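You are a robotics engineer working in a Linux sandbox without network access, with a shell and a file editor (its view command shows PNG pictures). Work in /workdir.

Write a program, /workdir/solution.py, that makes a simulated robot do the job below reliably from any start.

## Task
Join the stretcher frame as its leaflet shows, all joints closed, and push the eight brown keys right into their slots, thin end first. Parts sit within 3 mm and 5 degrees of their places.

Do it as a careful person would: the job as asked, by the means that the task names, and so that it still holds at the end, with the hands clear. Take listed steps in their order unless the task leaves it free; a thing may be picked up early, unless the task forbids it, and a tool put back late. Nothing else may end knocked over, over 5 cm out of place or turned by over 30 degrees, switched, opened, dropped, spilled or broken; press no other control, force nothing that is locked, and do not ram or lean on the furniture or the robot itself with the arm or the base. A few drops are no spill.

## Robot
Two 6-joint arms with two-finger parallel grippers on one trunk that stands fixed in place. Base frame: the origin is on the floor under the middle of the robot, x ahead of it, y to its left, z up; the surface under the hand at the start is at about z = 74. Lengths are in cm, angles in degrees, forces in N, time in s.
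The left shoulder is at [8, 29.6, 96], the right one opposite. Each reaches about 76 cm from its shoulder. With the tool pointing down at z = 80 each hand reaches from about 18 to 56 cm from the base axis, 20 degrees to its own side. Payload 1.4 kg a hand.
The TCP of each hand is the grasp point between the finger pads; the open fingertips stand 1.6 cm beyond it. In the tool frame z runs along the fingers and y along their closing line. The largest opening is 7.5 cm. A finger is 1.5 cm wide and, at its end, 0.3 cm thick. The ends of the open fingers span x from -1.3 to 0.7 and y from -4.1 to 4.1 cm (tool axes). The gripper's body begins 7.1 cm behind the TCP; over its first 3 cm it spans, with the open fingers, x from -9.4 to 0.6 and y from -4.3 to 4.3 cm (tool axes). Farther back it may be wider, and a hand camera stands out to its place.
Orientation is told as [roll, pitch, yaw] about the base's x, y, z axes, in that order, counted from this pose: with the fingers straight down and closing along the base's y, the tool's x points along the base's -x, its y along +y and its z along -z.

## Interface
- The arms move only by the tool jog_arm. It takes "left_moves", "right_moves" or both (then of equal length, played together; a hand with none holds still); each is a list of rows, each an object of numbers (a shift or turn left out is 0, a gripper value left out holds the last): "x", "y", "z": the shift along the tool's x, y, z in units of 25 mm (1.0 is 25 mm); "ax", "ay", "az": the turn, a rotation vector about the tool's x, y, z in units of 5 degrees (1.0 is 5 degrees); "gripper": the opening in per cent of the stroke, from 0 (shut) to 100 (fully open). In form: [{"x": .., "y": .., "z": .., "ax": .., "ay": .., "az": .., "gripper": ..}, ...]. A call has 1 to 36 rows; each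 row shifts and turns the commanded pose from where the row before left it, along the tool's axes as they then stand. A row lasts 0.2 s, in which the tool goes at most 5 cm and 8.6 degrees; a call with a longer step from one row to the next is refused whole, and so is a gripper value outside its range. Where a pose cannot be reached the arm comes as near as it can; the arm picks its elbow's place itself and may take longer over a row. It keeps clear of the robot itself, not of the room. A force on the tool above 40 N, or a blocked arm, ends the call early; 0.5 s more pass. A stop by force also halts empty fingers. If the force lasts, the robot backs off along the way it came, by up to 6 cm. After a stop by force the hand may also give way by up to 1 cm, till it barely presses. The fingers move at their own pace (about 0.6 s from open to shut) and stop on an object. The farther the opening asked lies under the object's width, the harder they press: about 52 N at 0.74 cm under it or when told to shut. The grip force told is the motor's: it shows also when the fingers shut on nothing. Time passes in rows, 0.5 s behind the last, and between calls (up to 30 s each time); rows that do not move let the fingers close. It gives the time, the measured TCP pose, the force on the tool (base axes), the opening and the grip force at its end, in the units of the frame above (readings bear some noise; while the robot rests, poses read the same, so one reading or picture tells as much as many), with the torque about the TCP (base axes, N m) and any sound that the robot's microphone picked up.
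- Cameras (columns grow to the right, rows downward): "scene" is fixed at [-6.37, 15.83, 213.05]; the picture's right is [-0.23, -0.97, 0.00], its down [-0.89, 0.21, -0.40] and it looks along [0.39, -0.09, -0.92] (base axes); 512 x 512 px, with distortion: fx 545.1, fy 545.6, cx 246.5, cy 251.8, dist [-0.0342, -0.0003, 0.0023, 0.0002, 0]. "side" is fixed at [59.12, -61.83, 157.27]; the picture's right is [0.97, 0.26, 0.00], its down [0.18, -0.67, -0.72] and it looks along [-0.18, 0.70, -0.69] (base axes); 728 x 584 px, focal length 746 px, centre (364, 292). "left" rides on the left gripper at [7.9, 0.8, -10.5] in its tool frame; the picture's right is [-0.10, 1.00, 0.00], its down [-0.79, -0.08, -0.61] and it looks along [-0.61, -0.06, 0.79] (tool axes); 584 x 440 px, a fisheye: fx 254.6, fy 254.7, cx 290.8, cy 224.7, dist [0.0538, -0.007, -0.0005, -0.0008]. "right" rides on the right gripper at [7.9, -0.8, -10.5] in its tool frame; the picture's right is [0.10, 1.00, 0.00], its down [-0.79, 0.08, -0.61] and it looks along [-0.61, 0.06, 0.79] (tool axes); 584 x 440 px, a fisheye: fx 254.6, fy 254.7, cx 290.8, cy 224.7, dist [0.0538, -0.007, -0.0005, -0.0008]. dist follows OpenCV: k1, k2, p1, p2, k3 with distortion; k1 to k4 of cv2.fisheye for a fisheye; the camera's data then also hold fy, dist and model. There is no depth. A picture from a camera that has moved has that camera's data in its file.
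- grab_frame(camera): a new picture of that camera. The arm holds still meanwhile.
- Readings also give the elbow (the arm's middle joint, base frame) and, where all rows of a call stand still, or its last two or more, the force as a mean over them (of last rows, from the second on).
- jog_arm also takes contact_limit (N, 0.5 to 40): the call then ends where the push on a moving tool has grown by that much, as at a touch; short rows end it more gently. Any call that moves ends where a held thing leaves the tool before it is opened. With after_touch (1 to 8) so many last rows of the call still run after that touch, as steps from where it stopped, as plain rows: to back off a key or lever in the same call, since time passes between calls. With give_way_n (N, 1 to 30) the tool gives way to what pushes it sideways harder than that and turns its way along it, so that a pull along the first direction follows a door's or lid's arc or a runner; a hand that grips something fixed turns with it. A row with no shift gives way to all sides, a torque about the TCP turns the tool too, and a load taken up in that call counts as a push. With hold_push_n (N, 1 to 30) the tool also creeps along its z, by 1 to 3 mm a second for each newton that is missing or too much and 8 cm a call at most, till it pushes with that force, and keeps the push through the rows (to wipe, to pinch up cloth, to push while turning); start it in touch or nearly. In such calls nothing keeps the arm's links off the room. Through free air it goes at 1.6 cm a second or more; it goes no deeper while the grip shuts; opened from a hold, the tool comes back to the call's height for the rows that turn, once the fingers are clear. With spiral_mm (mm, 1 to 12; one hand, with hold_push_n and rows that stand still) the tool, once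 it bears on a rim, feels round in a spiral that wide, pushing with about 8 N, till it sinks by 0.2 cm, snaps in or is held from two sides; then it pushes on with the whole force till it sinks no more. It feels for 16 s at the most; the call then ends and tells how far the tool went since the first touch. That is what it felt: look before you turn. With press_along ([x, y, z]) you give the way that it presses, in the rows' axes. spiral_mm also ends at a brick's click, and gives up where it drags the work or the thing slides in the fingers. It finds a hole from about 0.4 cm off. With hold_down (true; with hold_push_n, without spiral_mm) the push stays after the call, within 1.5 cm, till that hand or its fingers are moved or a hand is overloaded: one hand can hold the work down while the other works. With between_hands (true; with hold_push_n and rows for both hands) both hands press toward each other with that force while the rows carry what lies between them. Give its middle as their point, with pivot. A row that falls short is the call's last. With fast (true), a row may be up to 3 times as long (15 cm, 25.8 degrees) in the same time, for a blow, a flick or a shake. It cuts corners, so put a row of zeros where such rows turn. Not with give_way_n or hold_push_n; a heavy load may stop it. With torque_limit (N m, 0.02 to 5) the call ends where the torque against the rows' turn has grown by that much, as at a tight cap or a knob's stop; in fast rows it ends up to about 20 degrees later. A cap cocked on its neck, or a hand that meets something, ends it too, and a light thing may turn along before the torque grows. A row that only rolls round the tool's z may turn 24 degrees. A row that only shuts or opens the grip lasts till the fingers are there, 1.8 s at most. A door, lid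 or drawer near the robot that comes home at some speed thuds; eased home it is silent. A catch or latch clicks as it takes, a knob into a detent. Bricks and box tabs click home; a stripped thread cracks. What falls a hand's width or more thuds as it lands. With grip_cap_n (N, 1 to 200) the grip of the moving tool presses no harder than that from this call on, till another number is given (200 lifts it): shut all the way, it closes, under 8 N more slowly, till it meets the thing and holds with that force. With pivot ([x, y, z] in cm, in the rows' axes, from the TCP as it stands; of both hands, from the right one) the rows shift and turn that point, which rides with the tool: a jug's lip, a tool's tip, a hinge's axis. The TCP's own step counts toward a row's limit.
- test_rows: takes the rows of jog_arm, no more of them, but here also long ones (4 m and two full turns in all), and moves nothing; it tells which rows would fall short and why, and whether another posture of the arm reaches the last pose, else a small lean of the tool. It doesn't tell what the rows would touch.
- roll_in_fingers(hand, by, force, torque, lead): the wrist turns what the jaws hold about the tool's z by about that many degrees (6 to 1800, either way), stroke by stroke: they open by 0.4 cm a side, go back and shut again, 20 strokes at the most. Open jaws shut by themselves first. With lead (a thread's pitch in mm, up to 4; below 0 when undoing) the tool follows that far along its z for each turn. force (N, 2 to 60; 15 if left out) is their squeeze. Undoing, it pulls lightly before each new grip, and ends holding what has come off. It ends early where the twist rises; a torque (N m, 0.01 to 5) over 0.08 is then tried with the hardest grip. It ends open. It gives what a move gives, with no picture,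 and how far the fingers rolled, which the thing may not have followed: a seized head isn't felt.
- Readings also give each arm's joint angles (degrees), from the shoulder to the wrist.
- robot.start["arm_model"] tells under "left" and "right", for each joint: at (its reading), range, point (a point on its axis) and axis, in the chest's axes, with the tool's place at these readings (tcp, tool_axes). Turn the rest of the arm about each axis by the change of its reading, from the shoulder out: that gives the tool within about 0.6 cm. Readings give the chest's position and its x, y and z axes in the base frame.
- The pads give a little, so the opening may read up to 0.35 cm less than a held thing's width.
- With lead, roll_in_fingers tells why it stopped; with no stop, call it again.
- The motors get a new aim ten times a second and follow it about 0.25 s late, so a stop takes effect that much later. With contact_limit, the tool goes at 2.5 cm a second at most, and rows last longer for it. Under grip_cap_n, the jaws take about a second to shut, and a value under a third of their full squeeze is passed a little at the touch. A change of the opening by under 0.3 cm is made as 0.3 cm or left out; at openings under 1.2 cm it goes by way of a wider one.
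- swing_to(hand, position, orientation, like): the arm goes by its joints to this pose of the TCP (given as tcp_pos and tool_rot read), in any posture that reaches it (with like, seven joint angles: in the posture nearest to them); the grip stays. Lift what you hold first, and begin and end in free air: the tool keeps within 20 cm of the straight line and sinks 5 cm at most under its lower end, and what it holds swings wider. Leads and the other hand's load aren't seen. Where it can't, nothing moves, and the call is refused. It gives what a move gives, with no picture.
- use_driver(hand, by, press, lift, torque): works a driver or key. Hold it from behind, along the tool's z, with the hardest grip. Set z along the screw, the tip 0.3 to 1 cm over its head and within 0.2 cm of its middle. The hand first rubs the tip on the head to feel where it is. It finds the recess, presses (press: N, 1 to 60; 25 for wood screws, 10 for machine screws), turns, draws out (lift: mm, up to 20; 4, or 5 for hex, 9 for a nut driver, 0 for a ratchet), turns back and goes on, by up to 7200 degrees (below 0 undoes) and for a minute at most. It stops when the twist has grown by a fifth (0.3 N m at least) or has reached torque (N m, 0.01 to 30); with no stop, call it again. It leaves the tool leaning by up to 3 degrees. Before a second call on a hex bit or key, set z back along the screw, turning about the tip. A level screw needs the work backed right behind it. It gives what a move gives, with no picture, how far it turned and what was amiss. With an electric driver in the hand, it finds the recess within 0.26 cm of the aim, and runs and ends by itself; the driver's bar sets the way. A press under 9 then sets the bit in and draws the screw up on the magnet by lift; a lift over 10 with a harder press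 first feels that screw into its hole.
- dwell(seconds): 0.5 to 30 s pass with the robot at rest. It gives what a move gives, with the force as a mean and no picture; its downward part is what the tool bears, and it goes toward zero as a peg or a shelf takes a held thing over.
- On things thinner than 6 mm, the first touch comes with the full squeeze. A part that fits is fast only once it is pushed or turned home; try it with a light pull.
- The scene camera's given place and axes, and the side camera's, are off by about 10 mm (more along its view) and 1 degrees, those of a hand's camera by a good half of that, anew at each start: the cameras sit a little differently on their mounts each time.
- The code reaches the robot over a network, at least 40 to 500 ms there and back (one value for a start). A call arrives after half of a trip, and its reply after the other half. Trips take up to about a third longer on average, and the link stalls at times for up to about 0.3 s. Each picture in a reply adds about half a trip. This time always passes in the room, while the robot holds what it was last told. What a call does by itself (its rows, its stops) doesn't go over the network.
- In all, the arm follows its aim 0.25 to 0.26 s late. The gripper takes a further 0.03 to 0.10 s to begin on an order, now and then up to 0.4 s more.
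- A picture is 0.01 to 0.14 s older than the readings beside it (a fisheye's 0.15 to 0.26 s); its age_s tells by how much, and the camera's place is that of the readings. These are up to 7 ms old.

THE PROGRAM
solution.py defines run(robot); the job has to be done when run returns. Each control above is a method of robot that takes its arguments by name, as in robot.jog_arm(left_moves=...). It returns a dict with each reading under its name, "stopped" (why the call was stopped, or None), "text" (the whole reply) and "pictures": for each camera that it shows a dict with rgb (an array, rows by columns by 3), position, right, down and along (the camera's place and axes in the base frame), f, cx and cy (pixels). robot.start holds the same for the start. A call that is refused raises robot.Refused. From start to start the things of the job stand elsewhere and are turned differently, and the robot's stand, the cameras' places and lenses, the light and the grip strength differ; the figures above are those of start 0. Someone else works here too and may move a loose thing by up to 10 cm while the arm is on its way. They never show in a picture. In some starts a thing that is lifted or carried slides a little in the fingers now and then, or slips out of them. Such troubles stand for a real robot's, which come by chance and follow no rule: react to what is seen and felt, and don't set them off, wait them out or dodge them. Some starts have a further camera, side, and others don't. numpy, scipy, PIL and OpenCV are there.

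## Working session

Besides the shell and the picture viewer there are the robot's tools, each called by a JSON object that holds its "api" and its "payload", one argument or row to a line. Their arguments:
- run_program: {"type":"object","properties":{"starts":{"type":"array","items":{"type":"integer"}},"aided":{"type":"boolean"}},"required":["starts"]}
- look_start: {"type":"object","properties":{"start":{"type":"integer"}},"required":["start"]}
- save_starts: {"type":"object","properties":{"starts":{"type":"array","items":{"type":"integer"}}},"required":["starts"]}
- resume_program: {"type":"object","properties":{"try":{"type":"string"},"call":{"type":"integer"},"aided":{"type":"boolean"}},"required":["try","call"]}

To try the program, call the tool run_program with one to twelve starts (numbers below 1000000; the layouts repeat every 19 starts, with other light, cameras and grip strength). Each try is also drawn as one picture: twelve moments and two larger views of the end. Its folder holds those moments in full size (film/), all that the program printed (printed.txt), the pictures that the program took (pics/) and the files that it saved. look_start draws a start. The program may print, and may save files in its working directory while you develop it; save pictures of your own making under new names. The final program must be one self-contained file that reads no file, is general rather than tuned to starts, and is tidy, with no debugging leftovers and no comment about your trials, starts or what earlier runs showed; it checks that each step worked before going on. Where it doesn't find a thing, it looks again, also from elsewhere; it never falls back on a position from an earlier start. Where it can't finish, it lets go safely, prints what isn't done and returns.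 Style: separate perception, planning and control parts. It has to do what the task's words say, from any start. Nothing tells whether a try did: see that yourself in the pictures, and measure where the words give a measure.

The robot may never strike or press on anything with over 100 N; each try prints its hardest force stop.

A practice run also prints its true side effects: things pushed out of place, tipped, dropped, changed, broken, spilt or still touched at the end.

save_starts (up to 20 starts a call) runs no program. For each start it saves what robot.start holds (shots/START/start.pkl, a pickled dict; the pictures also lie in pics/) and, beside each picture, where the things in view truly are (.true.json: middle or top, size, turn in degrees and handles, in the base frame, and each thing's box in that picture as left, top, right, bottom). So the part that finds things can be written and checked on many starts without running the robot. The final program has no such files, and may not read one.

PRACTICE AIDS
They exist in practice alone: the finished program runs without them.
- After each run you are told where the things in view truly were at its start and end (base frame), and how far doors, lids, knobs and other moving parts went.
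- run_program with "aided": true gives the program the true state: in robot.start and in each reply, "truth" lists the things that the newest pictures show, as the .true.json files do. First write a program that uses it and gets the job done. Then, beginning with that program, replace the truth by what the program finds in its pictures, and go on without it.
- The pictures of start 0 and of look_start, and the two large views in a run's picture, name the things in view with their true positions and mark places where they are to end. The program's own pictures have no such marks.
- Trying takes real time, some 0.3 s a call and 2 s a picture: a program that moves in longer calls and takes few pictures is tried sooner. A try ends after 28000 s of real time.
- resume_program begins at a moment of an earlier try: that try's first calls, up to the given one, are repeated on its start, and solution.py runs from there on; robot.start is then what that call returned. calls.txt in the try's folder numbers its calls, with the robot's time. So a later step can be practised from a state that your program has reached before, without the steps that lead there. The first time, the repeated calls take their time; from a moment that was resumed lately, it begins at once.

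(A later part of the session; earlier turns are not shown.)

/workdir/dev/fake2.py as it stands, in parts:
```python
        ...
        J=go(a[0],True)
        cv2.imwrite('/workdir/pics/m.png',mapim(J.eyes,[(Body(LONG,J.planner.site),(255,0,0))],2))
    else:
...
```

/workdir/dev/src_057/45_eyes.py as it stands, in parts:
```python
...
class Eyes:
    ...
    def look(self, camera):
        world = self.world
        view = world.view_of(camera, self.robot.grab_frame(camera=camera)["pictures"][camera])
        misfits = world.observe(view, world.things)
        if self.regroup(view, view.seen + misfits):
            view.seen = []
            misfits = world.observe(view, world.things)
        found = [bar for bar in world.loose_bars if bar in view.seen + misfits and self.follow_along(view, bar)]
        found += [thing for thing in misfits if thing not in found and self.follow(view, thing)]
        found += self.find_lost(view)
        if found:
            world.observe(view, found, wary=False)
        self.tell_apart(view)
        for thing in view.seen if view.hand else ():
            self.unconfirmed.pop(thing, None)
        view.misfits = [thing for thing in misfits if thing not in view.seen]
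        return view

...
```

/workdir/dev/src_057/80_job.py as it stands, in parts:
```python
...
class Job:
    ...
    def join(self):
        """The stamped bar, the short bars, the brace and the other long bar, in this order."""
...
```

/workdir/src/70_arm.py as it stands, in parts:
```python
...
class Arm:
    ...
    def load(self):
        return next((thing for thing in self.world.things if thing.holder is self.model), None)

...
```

{"api": "run_program", "payload": {
  "starts": [111,112,113,114,115,116,119,127,54321,345678,712345,999001]
}}

```text
start 111: the program ran to its end; ended at 1710 s after 1004 calls; force stops 0; side effects: none; picture: runs/057_start111/film.png
truly, at the start (base frame, cm): stamped stretcher bar middle [70.5, -4.1, 75.7], turned -92.0 degrees; long stretcher bar middle [43.0, -5.2, 75.7], turned -93.0 degrees; short stretcher bar middle [56.1, 21.3, 75.7], turned -161.0 degrees; short stretcher bar middle [54.5, -11.9, 75.7], turned -24.0 degrees; cross brace middle [71.7, 24.3, 75.7], turned -109.0 degrees; canvas key middle [43.4, -30.9, 75.9], turned 178.0 degrees; canvas key middle [43.2, -38.9, 75.9], turned 178.0 degrees; canvas key middle [48.6, -31.0, 75.9], turned 178.0 degrees; canvas key middle [48.4, -39.0, 75.9], turned 178.0 degrees; canvas key middle [53.8, -31.2, 75.9], turned 178.0 degrees; canvas key middle [53.6, -39.2, 75.9], turned 178.0 degrees; canvas key middle [59.0, -31.4, 75.9], turned 178.0 degrees; canvas key middle [58.8, -39.4, 75.9], turned 178.0 degrees; key rest middle [51.1, -35.5, 74.8], turned -92.0 degrees; dipper cup middle [39.0, 41.5, 75.7], turned 90.0 degrees
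truly, at the end (base frame, cm): stamped stretcher bar middle [59.2, -3.1, 75.7], turned -92.0 degrees; long stretcher bar middle [42.4, -2.6, 75.7], turned 88.0 degrees; short stretcher bar middle [51.4, 15.5, 75.7], turned -92.0 degrees; short stretcher bar middle [50.2, -21.3, 75.7], turned 88.0 degrees; cross brace middle [50.8, -2.9, 75.7], turned -92.0 degrees; canvas key middle [43.7, -15.9, 75.7], turned 88.0 degrees; canvas key middle [47.1, -19.5, 75.7], turned 177.0 degrees; canvas key middle [57.0, -16.3, 75.7], turned -92.0 degrees; canvas key middle [48.2, 13.9, 75.7], turned -1.0 degrees; canvas key middle [57.9, 10.1, 75.7], turned -93.0 degrees; canvas key middle [53.4, -19.6, 75.7], turned 180.0 degrees; canvas key middle [44.6, 10.5, 75.7], turned 88.0 degrees; canvas key middle [54.6, 13.7, 75.7], turned -2.0 degrees; head rail middle [39.0, 53.5, 74.6], turned -90.0 degrees; dipper cup middle [39.0, 41.5, 75.7], turned 90.0 degrees; star knob middle [46.5, 50.0, 74.7], turned 90.0 degrees

start 112: the program ran to its end; ended at 1727 s after 945 calls; force stops 0; side effects: none; picture: runs/057_start112/film.png
truly, at the start (base frame, cm): stamped stretcher bar middle [62.4, 5.3, 75.7], turned -87.0 degrees; long stretcher bar middle [35.7, 7.6, 75.7], turned 83.0 degrees; short stretcher bar middle [40.5, 31.5, 75.7], turned -90.0 degrees; short stretcher bar middle [43.4, 41.1, 75.7], turned 92.0 degrees; cross brace middle [50.8, 18.9, 75.7], turned -159.0 degrees; canvas key middle [38.0, -20.4, 75.9], turned -173.0 degrees; canvas key middle [39.0, -28.3, 75.9], turned -173.0 degrees; canvas key middle [43.1, -19.8, 75.9], turned -173.0 degrees; canvas key middle [44.1, -27.7, 75.9], turned -173.0 degrees; canvas key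 middle [48.3, -19.1, 75.9], turned -173.0 degrees; canvas key middle [49.3, -27.1, 75.9], turned -173.0 degrees; canvas key middle [53.5, -18.5, 75.9], turned -173.0 degrees; canvas key middle [54.4, -26.4, 75.9], turned -173.0 degrees; dipper cup middle [34.0, 51.5, 75.7], turned 90.0 degrees; dipper cup middle [42.0, 51.5, 75.7], turned 90.0 degrees; head rail middle [34.0, 63.5, 74.6], turned -90.0 degrees
truly, at the end (base frame, cm): stamped stretcher bar middle [51.0, 10.0, 75.7], turned -86.0 degrees; long stretcher bar middle [34.2, 8.9, 75.7], turned 94.0 degrees; short stretcher bar middle [41.3, 27.8, 75.7], turned -86.0 degrees; short stretcher bar middle [43.8, -8.9, 75.7], turned 94.0 degrees; cross brace middle [42.6, 9.5, 75.7], turned -86.0 degrees; canvas key middle [36.8, -4.1, 75.7], turned 93.0 degrees; canvas key middle [38.2, 25.9, 75.7], turned 4.0 degrees; canvas key middle [35.0, 22.2, 75.7], turned 94.0 degrees; canvas key middle [40.5, -7.4, 75.7], turned -176.0 degrees; canvas key middle [50.2, -3.3, 75.7], turned -87.0 degrees; canvas key middle [46.9, -7.0, 75.7], turned -175.0 degrees; canvas key middle [48.4, 23.1, 75.7], turned -86.0 degrees; canvas key middle [44.6, 26.4, 75.7], turned 4.0 degrees; dipper cup middle [34.0, 51.5, 75.7], turned 90.0 degrees; head rail middle [34.0, 63.5, 74.6], turned -90.0 degrees; dipper cup middle [42.0, 51.5, 75.7], turned 90.0 degrees

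start 113: the program ran to its end; ended at 619 s after 338 calls; force stops 0; side effects: frame brace on the floor; picture: runs/057_start113/film.png
truly, at the start (base frame, cm): stamped stretcher bar middle [63.5, -4.3, 75.7], turned -92.0 degrees; long stretcher bar middle [35.0, -2.9, 75.7], turned 90.0 degrees; short stretcher bar middle [49.5, 15.1, 75.7], turned -83.0 degrees; short stretcher bar middle [56.2, 28.8, 75.7], turned 161.0 degrees; cross brace middle [52.3, -0.8, 75.7], turned -39.0 degrees; canvas key middle [41.3, -29.8, 75.9], turned 178.0 degrees; canvas key middle [41.0, -37.8, 75.9], turned 178.0 degrees; canvas key middle [46.5, -30.0, 75.9], turned 178.0 degrees; canvas key middle [46.2, -38.0, 75.9], turned 178.0 degrees; canvas key middle [51.7, -30.1, 75.9], turned 178.0 degrees; canvas key middle [51.4, -38.1, 75.9], turned 178.0 degrees; canvas key middle [56.9, -30.3, 75.9], turned 178.0 degrees; canvas key middle [56.6, -38.3, 75.9], turned 178.0 degrees; dipper cup middle [39.0, 41.5, 75.7], turned 90.0 degrees; head rail middle [39.0, 53.5, 74.6], turned -90.0 degrees; dipper cup middle [47.0, 41.5, 75.7], turned 90.0 degrees
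truly, at the end (base frame, cm): stamped stretcher bar middle [56.5, 0.5, 75.7], turned -90.0 degrees; long stretcher bar middle [33.6, 0.3, 75.7], turned 91.0 degrees; short stretcher bar middle [47.9, -17.9, 75.7], turned 90.0 degrees; short stretcher bar middle [48.2, 18.8, 75.7], turned -90.0 degrees; cross brace middle [-14.4, -80.7, 1.3], turned 178.0 degrees; canvas key middle [41.3, -29.8, 75.9], turned 178.0 degrees; canvas key middle [41.0, -37.8, 75.9], turned 178.0 degrees; canvas key middle [46.5, -30.0, 75.9], turned 178.0 degrees; canvas key middle [46.2, -38.0, 75.9], turned 178.0 degrees; canvas key middle [51.7, -30.1, 75.9], turned 178.0 degrees; canvas key middle [51.4, -38.1, 75.9], turned 178.0 degrees; canvas key middle [56.9, -30.3, 75.9], turned 178.0 degrees; canvas key middle [56.6, -38.3, 75.9], turned 178.0 degrees; head rail middle [39.0, 53.5, 74.6], turned -90.0 degrees; dipper cup middle [39.0, 41.5, 75.7], turned 90.0 degrees; star knob middle [46.5, 50.0, 74.7], turned 90.0 degrees
Stopped: a part can't be found
Not done: the frame is not joined, and the keys are not in.

start 114: the program ran to its end; ended at 1586 s after 993 calls; force stops 0; side effects: none; picture: runs/057_start114/film.png
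truly, at the start (base frame, cm): stamped stretcher bar middle [63.6, 36.6, 75.7], turned -105.0 degrees; long stretcher bar middle [31.4, 15.6, 75.7], turned 93.0 degrees; short stretcher bar middle [50.4, 9.7, 75.7], turned 176.0 degrees; short stretcher bar middle [48.7, 46.9, 75.7], turned -33.0 degrees; cross brace middle [45.0, 23.0, 75.7], turned 84.0 degrees; canvas key middle [39.1, -7.5, 75.9], turned -177.0 degrees; canvas key middle [39.5, -15.5, 75.9], turned -177.0 degrees; canvas key middle [44.3, -7.2, 75.9], turned -177.0 degrees; canvas key middle [44.7, -15.2, 75.9], turned -177.0 degrees; canvas key middle [49.5, -7.0, 75.9], turned -177.0 degrees; canvas key middle [49.9, -14.9, 75.9], turned -177.0 degrees; canvas key middle [54.6, -6.7, 75.9], turned -177.0 degrees; canvas key middle [55.0, -14.7, 75.9], turned -177.0 degrees; paint box middle [48.8, -42.0, 75.3], turned -90.0 degrees; green small tube middle [49.4, -35.4, 75.4], turned -90.0 degrees; yellow small tube middle [49.4, -48.6, 75.4], turned 90.0 degrees
truly, at the end (base frame, cm): stamped stretcher bar middle [51.2, 27.2, 75.7], turned -88.0 degrees; long stretcher bar middle [34.3, 26.5, 75.7], turned 92.0 degrees; short stretcher bar middle [43.4, 8.4, 75.7], turned 92.0 degrees; short stretcher bar middle [42.0, 45.2, 75.7], turned -88.0 degrees; cross brace middle [42.7, 26.8, 75.7], turned 92.0 degrees; canvas key middle [36.6, 13.4, 75.7], turned 92.0 degrees; canvas key middle [39.0, 43.4, 75.7], turned 4.0 degrees; canvas key middle [35.6, 39.7, 75.7], turned 92.0 degrees; canvas key middle [40.2, 10.0, 75.7], turned -178.0 degrees; canvas key middle [49.0, 40.3, 75.7], turned -87.0 degrees; canvas key middle [46.5, 10.2, 75.7], turned -178.0 degrees; canvas key middle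 [50.0, 13.9, 75.7], turned -88.0 degrees; canvas key middle [45.3, 43.6, 75.7], turned 2.0 degrees; dipper cup middle [34.0, 61.5, 75.7], turned 90.0 degrees; dipper cup middle [42.0, 61.5, 75.7], turned 90.0 degrees; head rail middle [34.0, 73.5, 74.6], turned -90.0 degrees

start 115: the program ran to its end; ended at 1659 s after 1059 calls; force stops 0; side effects: none; picture: runs/057_start115/film.png
truly, at the start (base frame, cm): stamped stretcher bar middle [67.3, 9.3, 75.7], turned 89.0 degrees; long stretcher bar middle [45.0, 16.0, 75.7], turned 68.0 degrees; short stretcher bar middle [73.8, 50.9, 75.7], turned -7.0 degrees; short stretcher bar middle [49.1, 55.6, 75.7], turned 87.0 degrees; cross brace middle [50.2, 43.2, 75.7], turned 89.0 degrees; canvas key middle [39.6, -10.9, 75.9], turned 180.0 degrees; canvas key middle [39.6, -18.9, 75.9], turned 180.0 degrees; canvas key middle [44.8, -10.9, 75.9], turned 180.0 degrees; canvas key middle [44.8, -18.9, 75.9], turned 180.0 degrees; canvas key middle [50.0, -10.9, 75.9], turned 180.0 degrees; canvas key middle [50.0, -18.9, 75.9], turned 180.0 degrees; canvas key middle [55.2, -11.0, 75.9], turned 180.0 degrees; canvas key middle [55.2, -19.0, 75.9], turned 180.0 degrees; paint box middle [53.8, -42.0, 75.3], turned -90.0 degrees; yellow small tube middle [54.4, -48.6, 75.4], turned 90.0 degrees; green small tube middle [54.4, -35.4, 75.4], turned -90.0 degrees
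truly, at the end (base frame, cm): stamped stretcher bar middle [55.6, 25.1, 75.7], turned -88.0 degrees; long stretcher bar middle [38.7, 24.6, 75.7], turned 92.0 degrees; short stretcher bar middle [46.5, 43.2, 75.7], turned -88.0 degrees; short stretcher bar middle [47.8, 6.5, 75.7], turned 92.0 degrees; cross brace middle [47.1, 24.8, 75.7], turned 92.0 degrees; canvas key middle [40.0, 37.8, 75.7], turned 92.0 degrees; canvas key middle [43.3, 41.4, 75.7], turned 2.0 degrees; canvas key middle [40.9, 11.5, 75.7], turned 92.0 degrees; canvas key middle [44.5, 8.0, 75.7], turned -179.0 degrees; canvas key middle [53.4, 38.3, 75.7], turned -88.0 degrees; canvas key middle [50.9, 8.3, 75.7], turned -177.0 degrees; canvas key middle [54.3, 11.9, 75.7], turned -88.0 degrees; canvas key middle [49.7, 41.7, 75.7], turned 2.0 degrees; dipper cup middle [39.0, 61.5, 75.7], turned 90.0 degrees; dipper cup middle [47.0, 61.5, 75.7], turned 90.0 degrees; head rail middle [39.0, 73.5, 74.6], turned -90.0 degrees

start 116: the program ran to its end; ended at 1726 s after 943 calls; force stops 0; side effects: none; picture: runs/057_start116/film.png
truly, at the start (base frame, cm): stamped stretcher bar middle [61.9, 2.1, 75.7], turned -91.0 degrees; long stretcher bar middle [34.0, 1.1, 75.7], turned 90.0 degrees; short stretcher bar middle [48.1, -5.4, 75.7], turned 64.0 degrees; short stretcher bar middle [43.1, 34.0, 75.7], turned 103.0 degrees; cross brace middle [64.7, 32.3, 75.7], turned 132.0 degrees; canvas key middle [39.5, -25.9, 75.9], turned -178.0 degrees; canvas key middle [39.7, -33.8, 75.9], turned -178.0 degrees; canvas key middle [44.7, -25.7, 75.9], turned -178.0 degrees; canvas key middle [44.9, -33.7, 75.9], turned -178.0 degrees; canvas key middle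 [49.9, -25.5, 75.9], turned -178.0 degrees; canvas key middle [50.1, -33.5, 75.9], turned -178.0 degrees; canvas key middle [55.1, -25.4, 75.9], turned -178.0 degrees; canvas key middle [55.3, -33.4, 75.9], turned -178.0 degrees; key rest middle [47.4, -30.0, 74.8], turned -88.0 degrees; green small tube middle [49.4, -50.4, 75.4], turned -90.0 degrees; black small tube middle [54.6, -50.4, 75.4], turned -90.0 degrees
truly, at the end (base frame, cm): stamped stretcher bar middle [50.7, 4.3, 75.7], turned -88.0 degrees; long stretcher bar middle [33.8, 3.6, 75.7], turned 92.0 degrees; short stretcher bar middle [43.0, -14.5, 75.7], turned 92.0 degrees; short stretcher bar middle [41.5, 22.3, 75.7], turned -88.0 degrees; cross brace middle [42.3, 4.0, 75.7], turned 92.0 degrees; canvas key middle [36.1, -9.5, 75.7], turned 93.0 degrees; canvas key middle [39.7, -12.9, 75.7], turned -179.0 degrees; canvas key middle [49.5, -9.0, 75.7], turned -88.0 degrees; canvas key middle [46.1, -12.6, 75.7], turned -177.0 degrees; canvas key middle [48.4, 17.4, 75.7], turned -88.0 degrees; canvas key middle [38.4, 20.4, 75.7], turned 2.0 degrees; canvas key middle [35.1, 16.9, 75.7], turned 92.0 degrees; canvas key middle [44.8, 20.8, 75.7], turned 3.0 degrees; dipper cup middle [34.0, 46.5, 75.7], turned 90.0 degrees; head rail middle [34.0, 58.5, 74.6], turned -90.0 degrees; star knob middle [41.5, 55.0, 74.7], turned 90.0 degrees

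start 119: the program ran to its end; ended at 1948 s after 1034 calls; force stops 0; side effects: none; picture: runs/057_start119/film.png
truly, at the start (base frame, cm): stamped stretcher bar middle [69.1, -4.3, 75.7], turned 99.0 degrees; long stretcher bar middle [30.4, -2.4, 75.7], turned 88.0 degrees; short stretcher bar middle [54.7, 20.3, 75.7], turned 92.0 degrees; short stretcher bar middle [44.7, 30.9, 75.7], turned 92.0 degrees; cross brace middle [52.6, 3.3, 75.7], turned 142.0 degrees; canvas key middle [40.7, -23.6, 75.9], turned -156.0 degrees; canvas key middle [44.0, -30.9, 75.9], turned -156.0 degrees; canvas key middle [45.5, -21.5, 75.9], turned -156.0 degrees; canvas key middle [48.7, -28.8, 75.9], turned -156.0 degrees; canvas key middle [50.3, -19.4, 75.9], turned -156.0 degrees; canvas key middle [53.5, -26.7, 75.9], turned -156.0 degrees; canvas key middle [55.0, -17.3, 75.9], turned -156.0 degrees; canvas key middle [58.2, -24.6, 75.9], turned -156.0 degrees; green small tube middle [49.4, -55.4, 75.4], turned -90.0 degrees; paint box middle [48.8, -62.0, 75.3], turned -90.0 degrees; yellow small tube middle [49.4, -68.6, 75.4], turned 90.0 degrees
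truly, at the end (base frame, cm): stamped stretcher bar middle [51.4, 15.4, 75.7], turned -88.0 degrees; long stretcher bar middle [34.5, 14.8, 75.7], turned 92.0 degrees; short stretcher bar middle [43.6, -3.3, 75.7], turned 92.0 degrees; short stretcher bar middle [42.4, 33.5, 75.7], turned -88.0 degrees; cross brace middle [43.0, 15.1, 75.7], turned 92.0 degrees; canvas key middle [35.8, 28.1, 75.7], turned 92.0 degrees; canvas key middle [45.7, 31.9, 75.7], turned 2.0 degrees; canvas key middle [36.7, 1.7, 75.7], turned 89.0 degrees; canvas key middle [39.3, 31.7, 75.7], turned 3.0 degrees; canvas key middle [50.1, 2.1, 75.7], turned -88.0 degrees; canvas key middle [40.3, -1.7, 75.7], turned -180.0 degrees; canvas key middle [49.3, 28.5, 75.7], turned -88.0 degrees; canvas key middle [46.7, -1.5, 75.7], turned -178.0 degrees; head rail middle [34.0, 53.5, 74.6], turned -90.0 degrees; dipper cup middle [34.0, 41.5, 75.7], turned 90.0 degrees; star knob middle [41.5, 50.0, 74.7], turned 90.0 degrees

start 127: the program ran to its end; ended at 1523 s after 909 calls; force stops 0; side effects: none; picture: runs/057_start127/film.png
truly, at the start (base frame, cm): stamped stretcher bar middle [67.3, -15.2, 75.7], turned 90.0 degrees; long stretcher bar middle [35.2, -0.3, 75.7], turned 90.0 degrees; short stretcher bar middle [50.1, 33.5, 75.7], turned -10.0 degrees; short stretcher bar middle [45.3, -0.6, 75.7], turned 30.0 degrees; cross brace middle [63.2, 32.3, 75.7], turned 8.0 degrees; canvas key middle [44.4, -23.0, 75.9], turned 176.0 degrees; canvas key middle [43.9, -31.0, 75.9], turned 176.0 degrees; canvas key middle [49.6, -23.4, 75.9], turned 176.0 degrees; canvas key middle [49.1, -31.4, 75.9], turned 176.0 degrees; canvas key middle [54.8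, -23.8, 75.9], turned 176.0 degrees; canvas key middle [54.2, -31.8, 75.9], turned 176.0 degrees; canvas key middle [60.0, -24.1, 75.9], turned 176.0 degrees; canvas key middle [59.4, -32.1, 75.9], turned 176.0 degrees; key rest middle [51.9, -28.0, 74.8], turned -94.0 degrees; green small tube middle [54.4, -50.4, 75.4], turned -90.0 degrees; black small tube middle [59.6, -50.4, 75.4], turned -90.0 degrees
truly, at the end (base frame, cm): stamped stretcher bar middle [59.7, 5.9, 75.7], turned -91.0 degrees; long stretcher bar middle [42.8, 6.3, 75.7], turned 89.0 degrees; short stretcher bar middle [51.5, 24.5, 75.7], turned -91.0 degrees; short stretcher bar middle [51.1, -12.3, 75.7], turned 89.0 degrees; cross brace middle [51.3, 6.1, 75.7], turned 89.0 degrees; canvas key middle [44.4, -7.0, 75.7], turned 89.0 degrees; canvas key middle [47.9, -10.5, 75.7], turned 178.0 degrees; canvas key middle [58.2, 19.1, 75.7], turned -91.0 degrees; canvas key middle [54.3, -10.6, 75.7], turned 179.0 degrees; canvas key middle [57.8, -7.2, 75.7], turned -91.0 degrees; canvas key middle [48.3, 22.9, 75.7], turned 0.0 degrees; canvas key middle [44.7, 19.5, 75.7], turned 89.0 degrees; canvas key middle [54.7, 22.8, 75.7], turned -2.0 degrees; dipper cup middle [39.0, 46.5, 75.7], turned 90.0 degrees; head rail middle [39.0, 58.5, 74.6], turned -90.0 degrees; star knob middle [46.5, 55.0, 74.7], turned 90.0 degrees

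start 54321: the program ran to its end; ended at 1619 s after 1063 calls; force stops 0; side effects: none; picture: runs/057_start54321/film.png
truly, at the start (base frame, cm): stamped stretcher bar middle [63.6, 36.6, 75.7], turned -105.0 degrees; long stretcher bar middle [31.4, 15.6, 75.7], turned 93.0 degrees; short stretcher bar middle [50.4, 9.7, 75.7], turned 176.0 degrees; short stretcher bar middle [48.7, 46.9, 75.7], turned -33.0 degrees; cross brace middle [45.0, 23.0, 75.7], turned 84.0 degrees; canvas key middle [39.1, -7.5, 75.9], turned -177.0 degrees; canvas key middle [39.5, -15.5, 75.9], turned -177.0 degrees; canvas key middle [44.3, -7.2, 75.9], turned -177.0 degrees; canvas key middle [44.7, -15.2, 75.9], turned -177.0 degrees; canvas key middle [49.5, -7.0, 75.9], turned -177.0 degrees; canvas key middle [49.8, -15.0, 75.9], turned -177.0 degrees; canvas key middle [54.6, -6.7, 75.9], turned -177.0 degrees; canvas key middle [55.0, -14.7, 75.9], turned -177.0 degrees; paint box middle [48.8, -42.0, 75.3], turned -90.0 degrees; green small tube middle [49.4, -35.4, 75.4], turned -90.0 degrees; yellow small tube middle [49.4, -48.6, 75.4], turned 90.0 degrees
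truly, at the end (base frame, cm): stamped stretcher bar middle [51.4, 27.1, 75.7], turned -88.0 degrees; long stretcher bar middle [34.5, 26.8, 75.7], turned 92.0 degrees; short stretcher bar middle [43.5, 8.6, 75.7], turned 91.0 degrees; short stretcher bar middle [42.5, 45.3, 75.7], turned -89.0 degrees; cross brace middle [43.0, 26.9, 75.7], turned -89.0 degrees; canvas key middle [36.6, 13.7, 75.7], turned 91.0 degrees; canvas key middle [40.2, 10.2, 75.7], turned -180.0 degrees; canvas key middle [50.0, 13.9, 75.7], turned -89.0 degrees; canvas key middle [35.9, 40.0, 75.7], turned 91.0 degrees; canvas key middle [45.7, 43.7, 75.7], turned 1.0 degrees; canvas key middle [46.7, 10.3, 75.7], turned -179.0 degrees; canvas key middle [49.3, 40.3, 75.7], turned -88.0 degrees; canvas key middle [39.4, 43.6, 75.7], turned 3.0 degrees; dipper cup middle [34.0, 61.5, 75.7], turned 90.0 degrees; dipper cup middle [42.0, 61.5, 75.7], turned 90.0 degrees; head rail middle [34.0, 73.5, 74.6], turned -90.0 degrees

start 345678: the program ran to its end; ended at 1587 s after 1092 calls; force stops 0; side effects: none; picture: runs/057_start345678/film.png
truly, at the start (base frame, cm): stamped stretcher bar middle [64.0, 10.1, 75.7], turned -79.0 degrees; long stretcher bar middle [34.3, -6.1, 75.7], turned 92.0 degrees; short stretcher bar middle [37.1, 39.2, 75.7], turned 165.0 degrees; short stretcher bar middle [49.3, 15.5, 75.7], turned 134.0 degrees; cross brace middle [58.4, 41.9, 75.7], turned 19.0 degrees; canvas key middle [43.7, -15.1, 75.9], turned -180.0 degrees; canvas key middle [43.7, -23.1, 75.9], turned -180.0 degrees; canvas key middle [48.9, -15.1, 75.9], turned -180.0 degrees; canvas key middle [48.9, -23.1, 75.9], turned -180.0 degrees; canvas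 key middle [54.1, -15.1, 75.9], turned -180.0 degrees; canvas key middle [54.1, -23.1, 75.9], turned -180.0 degrees; canvas key middle [59.3, -15.1, 75.9], turned -180.0 degrees; canvas key middle [59.3, -23.1, 75.9], turned -180.0 degrees; paint box middle [53.8, -47.0, 75.3], turned -90.0 degrees; yellow small tube middle [54.4, -53.5, 75.4], turned 90.0 degrees; green small tube middle [54.4, -40.4, 75.4], turned -90.0 degrees
truly, at the end (base frame, cm): stamped stretcher bar middle [57.5, 28.6, 75.7], turned -89.0 degrees; long stretcher bar middle [40.7, 28.4, 75.7], turned 91.0 degrees; short stretcher bar middle [48.9, 46.9, 75.7], turned -89.0 degrees; short stretcher bar middle [49.3, 10.1, 75.7], turned 91.0 degrees; cross brace middle [49.1, 28.5, 75.7], turned 91.0 degrees; canvas key middle [41.7, -16.2, 75.9], turned -130.0 degrees; canvas key middle [42.6, -22.3, 75.7], turned 176.0 degrees; canvas key middle [48.5, -16.2, 75.9], turned -119.0 degrees; canvas key middle [48.3, -22.1, 75.7], turned 179.0 degrees; canvas key middle [54.7, -12.3, 75.1], turned 178.0 degrees; canvas key middle [53.5, -23.3, 75.9], turned 176.0 degrees; canvas key middle [59.0, -15.5, 75.9], turned 178.0 degrees; canvas key middle [61.2, -24.1, 75.9], turned 144.0 degrees; dipper cup middle [39.0, 56.5, 75.7], turned 90.0 degrees; head rail middle [39.0, 68.5, 74.6], turned -90.0 degrees; dipper cup middle [47.0, 56.5, 75.7], turned 90.0 degrees
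Stopped: the part is not between the fingers
Not done: 8 of the keys are not right in.

start 712345: the program ran to its end; ended at 1941 s after 1002 calls; force stops 0; side effects: none; picture: runs/057_start712345/film.png
truly, at the start (base frame, cm): stamped stretcher bar middle [70.5, -4.1, 75.7], turned -92.0 degrees; long stretcher bar middle [43.0, -5.2, 75.7], turned -93.0 degrees; short stretcher bar middle [56.1, 21.3, 75.7], turned -161.0 degrees; short stretcher bar middle [54.5, -11.9, 75.7], turned -24.0 degrees; cross brace middle [71.7, 24.3, 75.7], turned -109.0 degrees; canvas key middle [43.4, -30.9, 75.9], turned 178.0 degrees; canvas key middle [43.2, -38.9, 75.9], turned 178.0 degrees; canvas key middle [48.6, -31.0, 75.9], turned 178.0 degrees; canvas key middle [48.4, -39.0, 75.9], turned 178.0 degrees; canvas key middle [53.8, -31.2, 75.9], turned 178.0 degrees; canvas key middle [53.6, -39.2, 75.9], turned 178.0 degrees; canvas key middle [59.0, -31.4, 75.9], turned 178.0 degrees; canvas key middle [58.8, -39.4, 75.9], turned 178.0 degrees; key rest middle [51.1, -35.5, 74.8], turned -92.0 degrees; green small tube middle [54.4, -55.4, 75.4], turned -90.0 degrees
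truly, at the end (base frame, cm): stamped stretcher bar middle [55.8, 5.9, 75.7], turned -90.0 degrees; long stretcher bar middle [39.0, 5.9, 75.7], turned 90.0 degrees; short stretcher bar middle [47.4, 24.3, 75.7], turned -90.0 degrees; short stretcher bar middle [47.4, -12.5, 75.7], turned 90.0 degrees; cross brace middle [47.4, 5.9, 75.7], turned -90.0 degrees; canvas key middle [40.6, -7.3, 75.7], turned 90.0 degrees; canvas key middle [40.7, 19.1, 75.7], turned 90.0 degrees; canvas key middle [54.0, 19.1, 75.7], turned -90.0 degrees; canvas key middle [50.6, -10.8, 75.7], turned -180.0 degrees; canvas key middle [54.0, -7.4, 75.7], turned -89.0 degrees; canvas key middle [44.2, -10.8, 75.7], turned 179.0 degrees; canvas key middle [32.1, -6.2, 74.2], turned -2.0 degrees; canvas key middle [44.2, 22.5, 75.7], turned 1.0 degrees; head rail middle [39.0, 53.5, 74.6], turned -90.0 degrees; dipper cup middle [39.0, 41.5, 75.7], turned 90.0 degrees; star knob middle [46.5, 50.0, 74.7], turned 90.0 degrees
Not done: 1 of the keys are not right in.

start 999001: the program ran to its end; ended at 1699 s after 968 calls; force stops 0; side effects: none; picture: runs/057_start999001/film.png
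truly, at the start (base frame, cm): stamped stretcher bar middle [63.6, 36.6, 75.7], turned -105.0 degrees; long stretcher bar middle [31.4, 15.6, 75.7], turned 93.0 degrees; short stretcher bar middle [50.4, 9.7, 75.7], turned 176.0 degrees; short stretcher bar middle [48.7, 46.9, 75.7], turned -33.0 degrees; cross brace middle [45.0, 23.0, 75.7], turned 84.0 degrees; canvas key middle [39.1, -7.5, 75.9], turned -177.0 degrees; canvas key middle [39.5, -15.5, 75.9], turned -177.0 degrees; canvas key middle [44.3, -7.2, 75.9], turned -177.0 degrees; canvas key middle [44.7, -15.2, 75.9], turned -177.0 degrees; canvas key middle [49.5, -7.0, 75.9], turned -177.0 degrees; canvas key middle [49.9, -14.9, 75.9], turned -177.0 degrees; canvas key middle [54.6, -6.7, 75.9], turned -177.0 degrees; canvas key middle [55.0, -14.7, 75.9], turned -177.0 degrees; paint box middle [48.8, -42.0, 75.3], turned -90.0 degrees; green small tube middle [49.4, -35.4, 75.4], turned -90.0 degrees; yellow small tube middle [49.4, -48.6, 75.4], turned 90.0 degrees
truly, at the end (base frame, cm): stamped stretcher bar middle [50.8, 25.5, 75.7], turned -89.0 degrees; long stretcher bar middle [33.9, 25.3, 75.7], turned 91.0 degrees; short stretcher bar middle [42.6, 7.0, 75.7], turned 91.0 degrees; short stretcher bar middle [42.2, 43.8, 75.7], turned -89.0 degrees; cross brace middle [42.4, 25.4, 75.7], turned 91.0 degrees; canvas key middle [35.7, 12.1, 75.7], turned 90.0 degrees; canvas key middle [39.3, 8.7, 75.7], turned -180.0 degrees; canvas key middle [49.2, 12.3, 75.7], turned -89.0 degrees; canvas key middle [39.0, 42.0, 75.7], turned 3.0 degrees; canvas key middle [48.9, 38.7, 75.7], turned -89.0 degrees; canvas key middle [45.7, 8.7, 75.7], turned -179.0 degrees; canvas key middle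 [35.6, 38.5, 75.7], turned 90.0 degrees; canvas key middle [45.4, 42.1, 75.7], turned 0.0 degrees; dipper cup middle [34.0, 61.5, 75.7], turned 90.0 degrees; dipper cup middle [42.0, 61.5, 75.7], turned 90.0 degrees; head rail middle [34.0, 73.5, 74.6], turned -90.0 degrees
```

View /workdir/runs/057_start113/film.png

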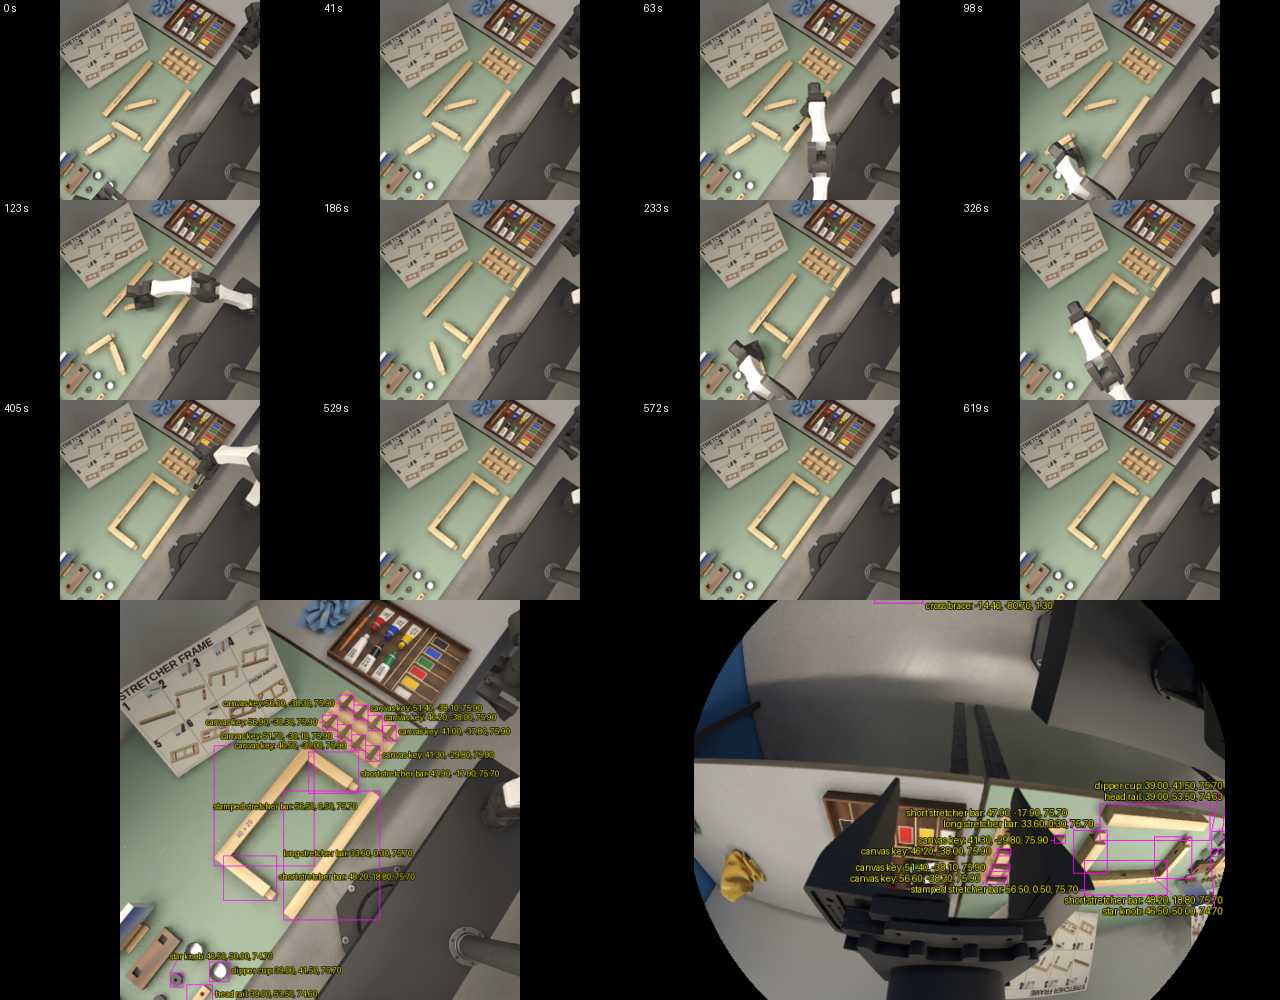

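```bash
cd /workdir; ls runs/057_start113/ runs/057_start113/pics | head -20 | tr '\n' ' '; ls runs/057_start113/pics/*.png | wc -l; cat runs/057_start113/calls.txt | sed -n 225,290p | tr '\n' ';' | sed 's/jog_arm/j/g;s/grab_frame/G/g'
```

```text
runs/057_start113/: calls.txt film film.png pics printed.txt solution.py  runs/057_start113/pics: 000_left.json 000_left.png 000_right.json 000_right.png 000_scene.json 000_scene.png 000_side.json 000_side.png 002_scene.json 002_scene.png 005_right.json 100
225 356.1 s j;226 357.3 s j;227 358.4 s j;228 359.6 s j;229 360.8 s j;230 361.9 s j;231 363.5 s j;232 364.5 s j;233 364.6 s G;234 365.7 s j;235 366.9 s j;236 367.9 s j;237 368.8 s j;238 369.6 s j;239 370.6 s j;240 371.5 s j;241 372.3 s j;242 373.2 s j;243 373.3 s G;244 374.5 s j;245 375.3 s j;246 376.0 s j;247 376.1 s G;248 377.9 s j;249 379.6 s j;250 380.8 s j;251 381.9 s j;252 383.1 s j;253 384.7 s j;254 384.8 s G;255 386.5 s j;256 388.1 s j;257 388.1 s G;258 389.9 s j;259 390.0 s G;260 391.0 s j;261 392.1 s j;262 394.1 s j;263 394.1 s G;264 395.2 s j;265 395.3 s G;266 401.4 s j;267 405.5 s j;268 405.5 s G;269 407.3 s j;270 409.6 s j;271 410.8 s j;272 412.1 s j;273 412.2 s G;274 414.6 s j;275 415.8 s j;276 419.5 s j;277 419.5 s G;278 423.7 s j;279 423.8 s G;280 428.8 s j;281 428.8 s G;282 433.6 s j;283 439.9 s j;284 439.9 s G;285 446.5 s j;286 450.6 s j;287 450.6 s G;288 455.8 s j;289 461.8 s j;290 461.9 s G;
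```

```bash
cd /workdir; cat > dev/p.py <<'EOF'
import sys,glob,cv2,os,numpy as np
# p.py run cols scale first last [step] -> pics/m.png (the program's own pictures, by index)
run='/workdir/runs/'+sys.argv[1];cols=int(sys.argv[2]);sc=float(sys.argv[3])
num=lambda f:int(os.path.basename(f).split('_')[0])
fs=sorted((f for f in glob.glob(run+'/pics/*.png') if num(f)),key=num)
calls=[int(l.split()[0]) for l in open(run+'/calls.txt') if 'grab_frame' in l]
a=sys.argv[4:]
sel=[(c,f) for c,f in zip(calls,fs) if (str(c) in a[0].split(',') if ',' in a[0] else int(a[0])<=c<=int(a[1]))][::int(a[2]) if len(a)>2 else 1]
ims=[]
for c,f in sel:
    im=cv2.resize(cv2.imread(f),None,fx=sc,fy=sc,interpolation=cv2.INTER_AREA);cv2.putText(im,f'{c} {f.split("_")[-1][:-4]}',(5,20),0,.6,(0,255,255),2);ims.append(im)
H=max(i.shape[0] for i in ims);W=max(i.shape[1] for i in ims)
ims=[cv2.copyMakeBorder(i,0,H-i.shape[0],0,W-i.shape[1],0) for i in ims]
while len(ims)%cols: ims.append(np.zeros_like(ims[0]))
cv2.imwrite('/workdir/pics/m.png',np.vstack([np.hstack(ims[i:i+cols]) for i in range(0,len(ims),cols)]));print([c for c,f in sel],len(calls),len(fs))
EOF
python3 dev/p.py 057_start113 3 0.7 266 285; for f in $(ls runs/057_start113/pics/*.json | sort -t/ -k4 -n | tail -26 | head -8); do python3 -c "
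import json,sys;j=json.load(open('$f'));print('$f'.split('/')[-1],[round(x,1) for x in j['position']])"; done
```

```text
[268, 273, 277, 279, 281, 284] 96 96
315_right.json [28.4, -26.7, 98.3]
317_scene.json [29.4, 12.9, 186.5]
319_right.json [40.5, -32.2, 98.0]
322_left.json [60.0, 20.3, 95.4]
326_right.json [38.2, -22.2, 97.9]
329_left.json [36.3, 8.6, 95.4]
331_scene.json [29.4, 12.9, 186.5]
333_left.json [31.6, 40.8, 97.6]
```

View /workdir/pics/m.png

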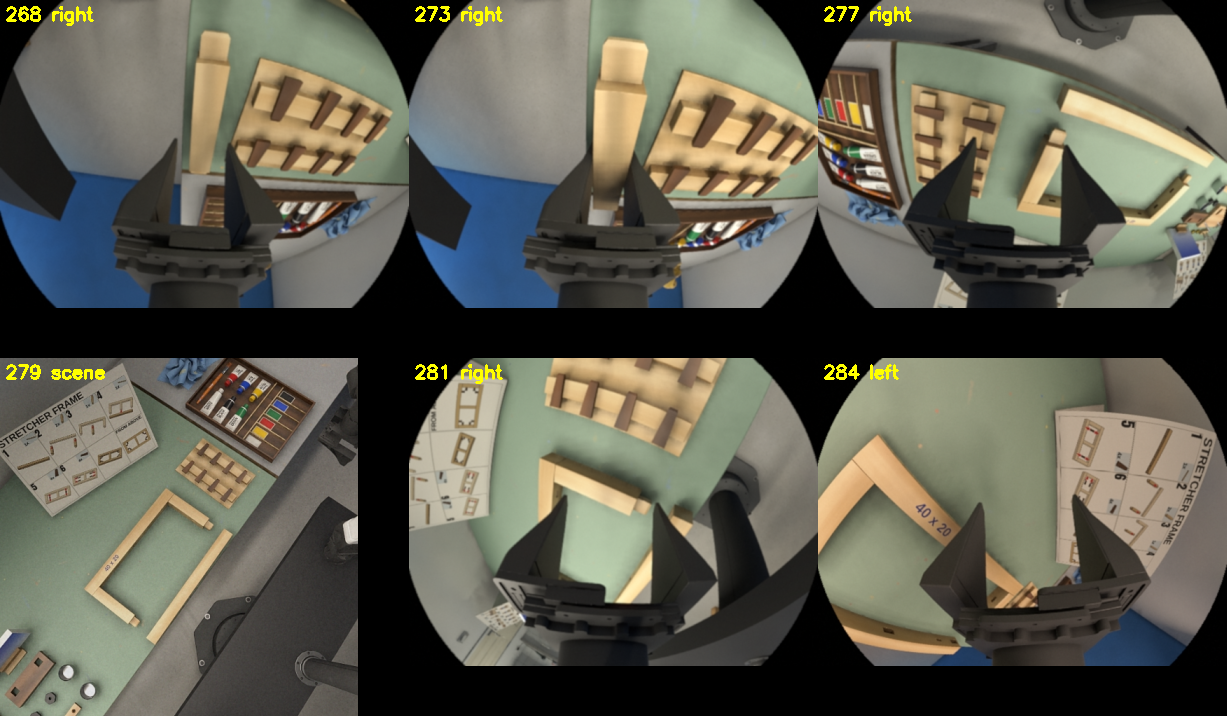

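```bash
cd /workdir; grep -c . runs/057_start345678/calls.txt; python3 - <<'EOF'
import glob,os,json
run='runs/057_start345678'
num=lambda f:int(os.path.basename(f).split('_')[0])
fs=sorted((f for f in glob.glob(run+'/pics/*.json') if num(f)),key=num)
calls=[int(l.split()[0]) for l in open(run+'/calls.txt') if 'grab_frame' in l]
print(' '.join(f"{c}{f.split('_')[-1][0]}({j['position'][0]:.0f},{j['position'][1]:.0f},{j['position'][2]:.0f})" for c,f in zip(calls,fs) for j in [json.load(open(f))] if c<40 or 380<c<620))
EOF
```

```text
1092
3s(23,9,188) 5r(49,-30,98) 7r(44,-14,101) 9r(48,-22,97) 11r(56,-19,97) 14l(47,15,100) 16l(39,37,98) 18l(42,26,97) 20l(22,43,88) 22s(23,9,188) 24l(59,34,92) 26l(59,34,90) 35l(59,34,87) 38l(55,6,87) 385l(41,34,87) 389l(41,35,91) 391l(45,47,94) 393l(44,9,96) 395l(41,34,91) 407l(42,34,86) 411l(41,34,91) 413l(46,38,94) 415l(40,18,97) 417l(41,34,91) 419l(41,34,90) 430l(42,34,86) 434l(41,34,91) 436l(54,48,96) 438l(50,22,94) 441r(53,-5,91) 444r(53,-5,90) 445r(53,-5,90) 450r(53,-4,92) 452r(59,-18,97) 454r(50,-21,91) 457r(50,-21,90) 461r(50,-21,90) 468r(50,-21,92) 470r(54,-5,91) 473r(55,-5,89) 477r(55,-5,89) 485r(54,-5,91) 487r(42,-4,91) 491r(43,-4,89) 494r(43,-5,89) 502r(43,-5,92) 504r(54,-2,90) 506r(54,-2,91) 508r(49,-4,98) 510s(23,9,188) 512r(47,-23,97) 514r(55,-29,91) 517r(56,-29,90) 518r(56,-29,90) 525r(56,-29,92) 527r(48,-13,91) 531r(48,-13,90) 532r(48,-13,90) 537r(48,-13,92) 539r(57,-29,92) 541r(57,-29,90) 543r(57,-29,90) 549r(57,-29,92) 551r(45,-29,91) 555r(45,-29,89) 558r(45,-29,90) 564r(45,-29,92) 566r(51,-2,90) 568r(51,-2,91) 570r(39,-11,96) 572r(48,-21,92) 575r(49,-21,90) 576r(49,-21,90) 583r(48,-21,92) 585r(57,-23,91) 587r(57,-23,89) 588r(57,-23,89) 594r(57,-23,91) 596r(47,-21,91) 599r(47,-21,90) 602r(47,-21,90) 611r(47,-21,92) 613r(53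,-10,89) 617r(53,-10,87) 619r(53,-9,87)
```

```bash
cd /workdir; python3 dev/p.py 057_start345678 3 0.8 5,441,445,450,461,468,477,485,502
```

```text
[5, 441, 445, 450, 461, 468, 477, 485, 502] 290 290
```

View /workdir/pics/m.png

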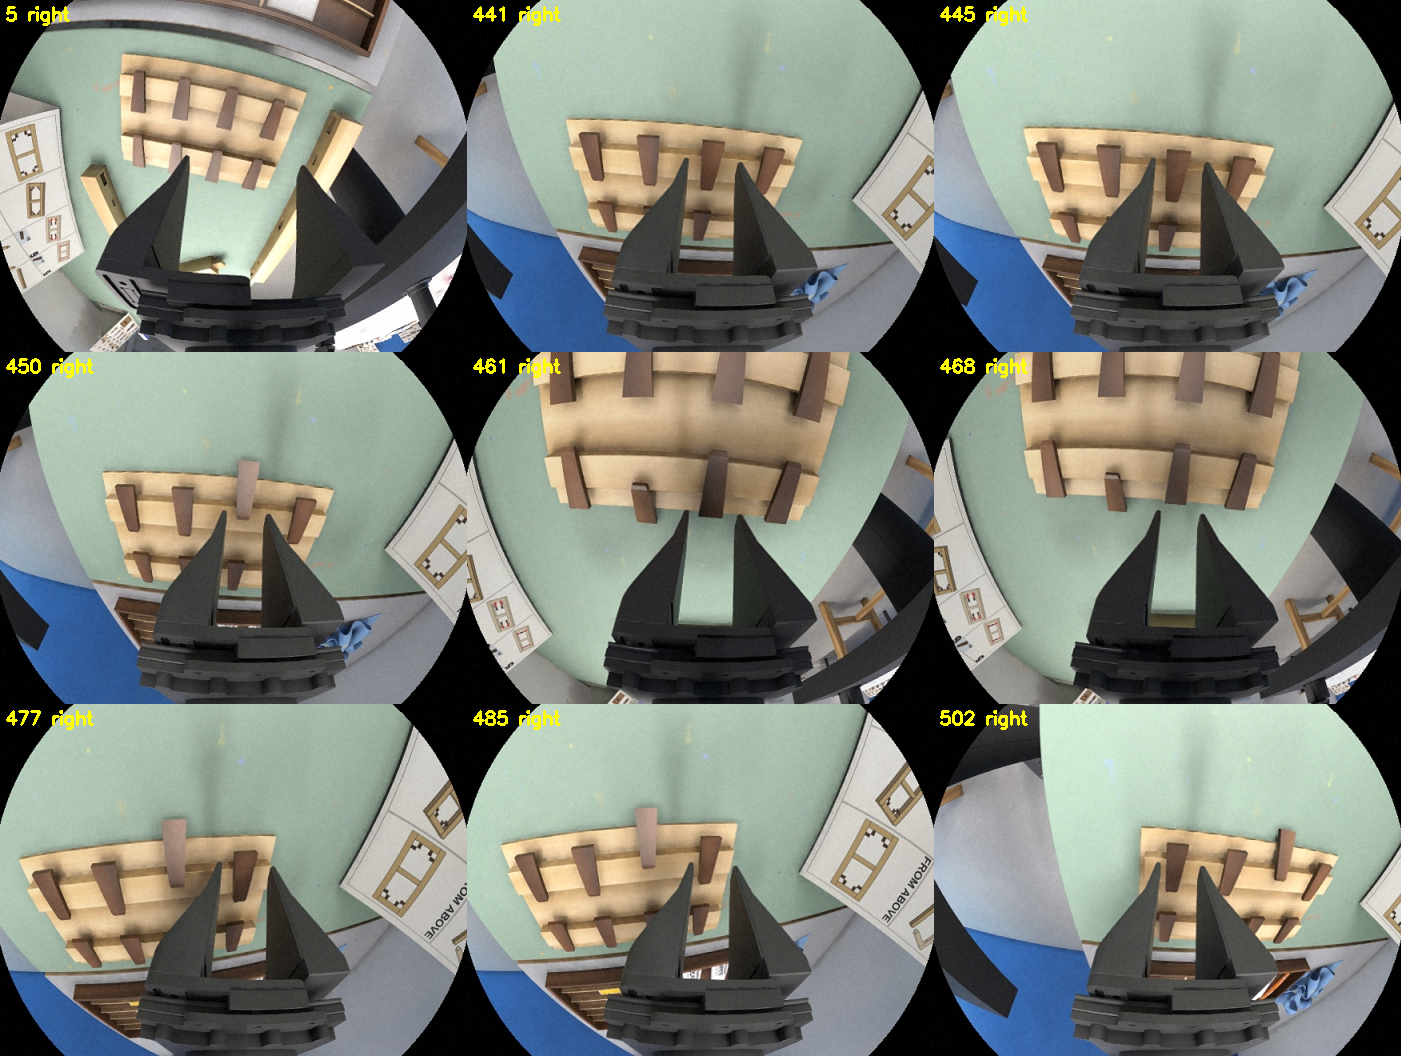

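```bash
cd /workdir; python3 - <<'EOF'
import glob,os,json
run='runs/057_start712345'
num=lambda f:int(os.path.basename(f).split('_')[0])
fs=sorted((f for f in glob.glob(run+'/pics/*.json') if num(f)),key=num)
calls=[int(l.split()[0]) for l in open(run+'/calls.txt') if 'grab_frame' in l]
print(' '.join(f"{c}{f.split('_')[-1][0]}({j['position'][0]:.0f},{j['position'][1]:.0f},{j['position'][2]:.0f})" for c,f in zip(calls,fs) for j in [json.load(open(f))] if 760<c))
EOF
```

```text
761r(48,-28,88) 763r(48,-28,88) 768r(48,-28,88) 770r(49,3,91) 775r(49,3,86) 778r(49,2,86) 781r(49,2,87) 784r(49,2,86) 788r(49,1,87) 791r(49,0,86) 794r(49,0,90) 796r(40,-13,90) 799r(40,-13,88) 807r(40,-13,89) 809r(55,-46,90) 811r(55,-46,89) 813r(55,-45,88) 822r(55,-45,89) 824r(46,-14,92) 828r(46,-14,87) 831r(46,-15,87) 834r(46,-15,88) 838r(46,-16,88) 841r(46,-17,88) 844r(46,-17,91) 846r(37,-13,92) 849r(37,-12,90) 858r(37,-13,91) 860r(58,-46,91) 862r(58,-46,89) 864r(59,-45,89) 868r(59,-46,89) 870r(35,-4,88) 877r(35,-4,88) 879r(35,-4,91) 882l(34,14,88) 884l(34,13,86) 887l(34,13,86) 894l(33,13,86) 896l(44,7,90) 902l(44,7,87) 905l(44,8,86) 908l(44,8,87) 912l(44,9,87) 915l(44,10,87) 919l(44,10,90) 921l(37,24,91) 923l(37,24,89) 932l(37,24,90) 934l(43,23,96) 937r(47,-17,94) 940l(55,5,94) 944l(55,4,92) 957l(54,4,89) 960l(54,4,89) 962l(54,5,89) 964l(53,5,89) 968l(54,6,93) 970l(51,22,97) 973r(55,-12,96) 976l(39,10,92) 979l(39,9,90) 987l(39,10,86) 989l(39,10,86) 992l(40,10,86) 996l(40,10,91) 998l(47,14,96) 1001r(45,-8,95)
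```

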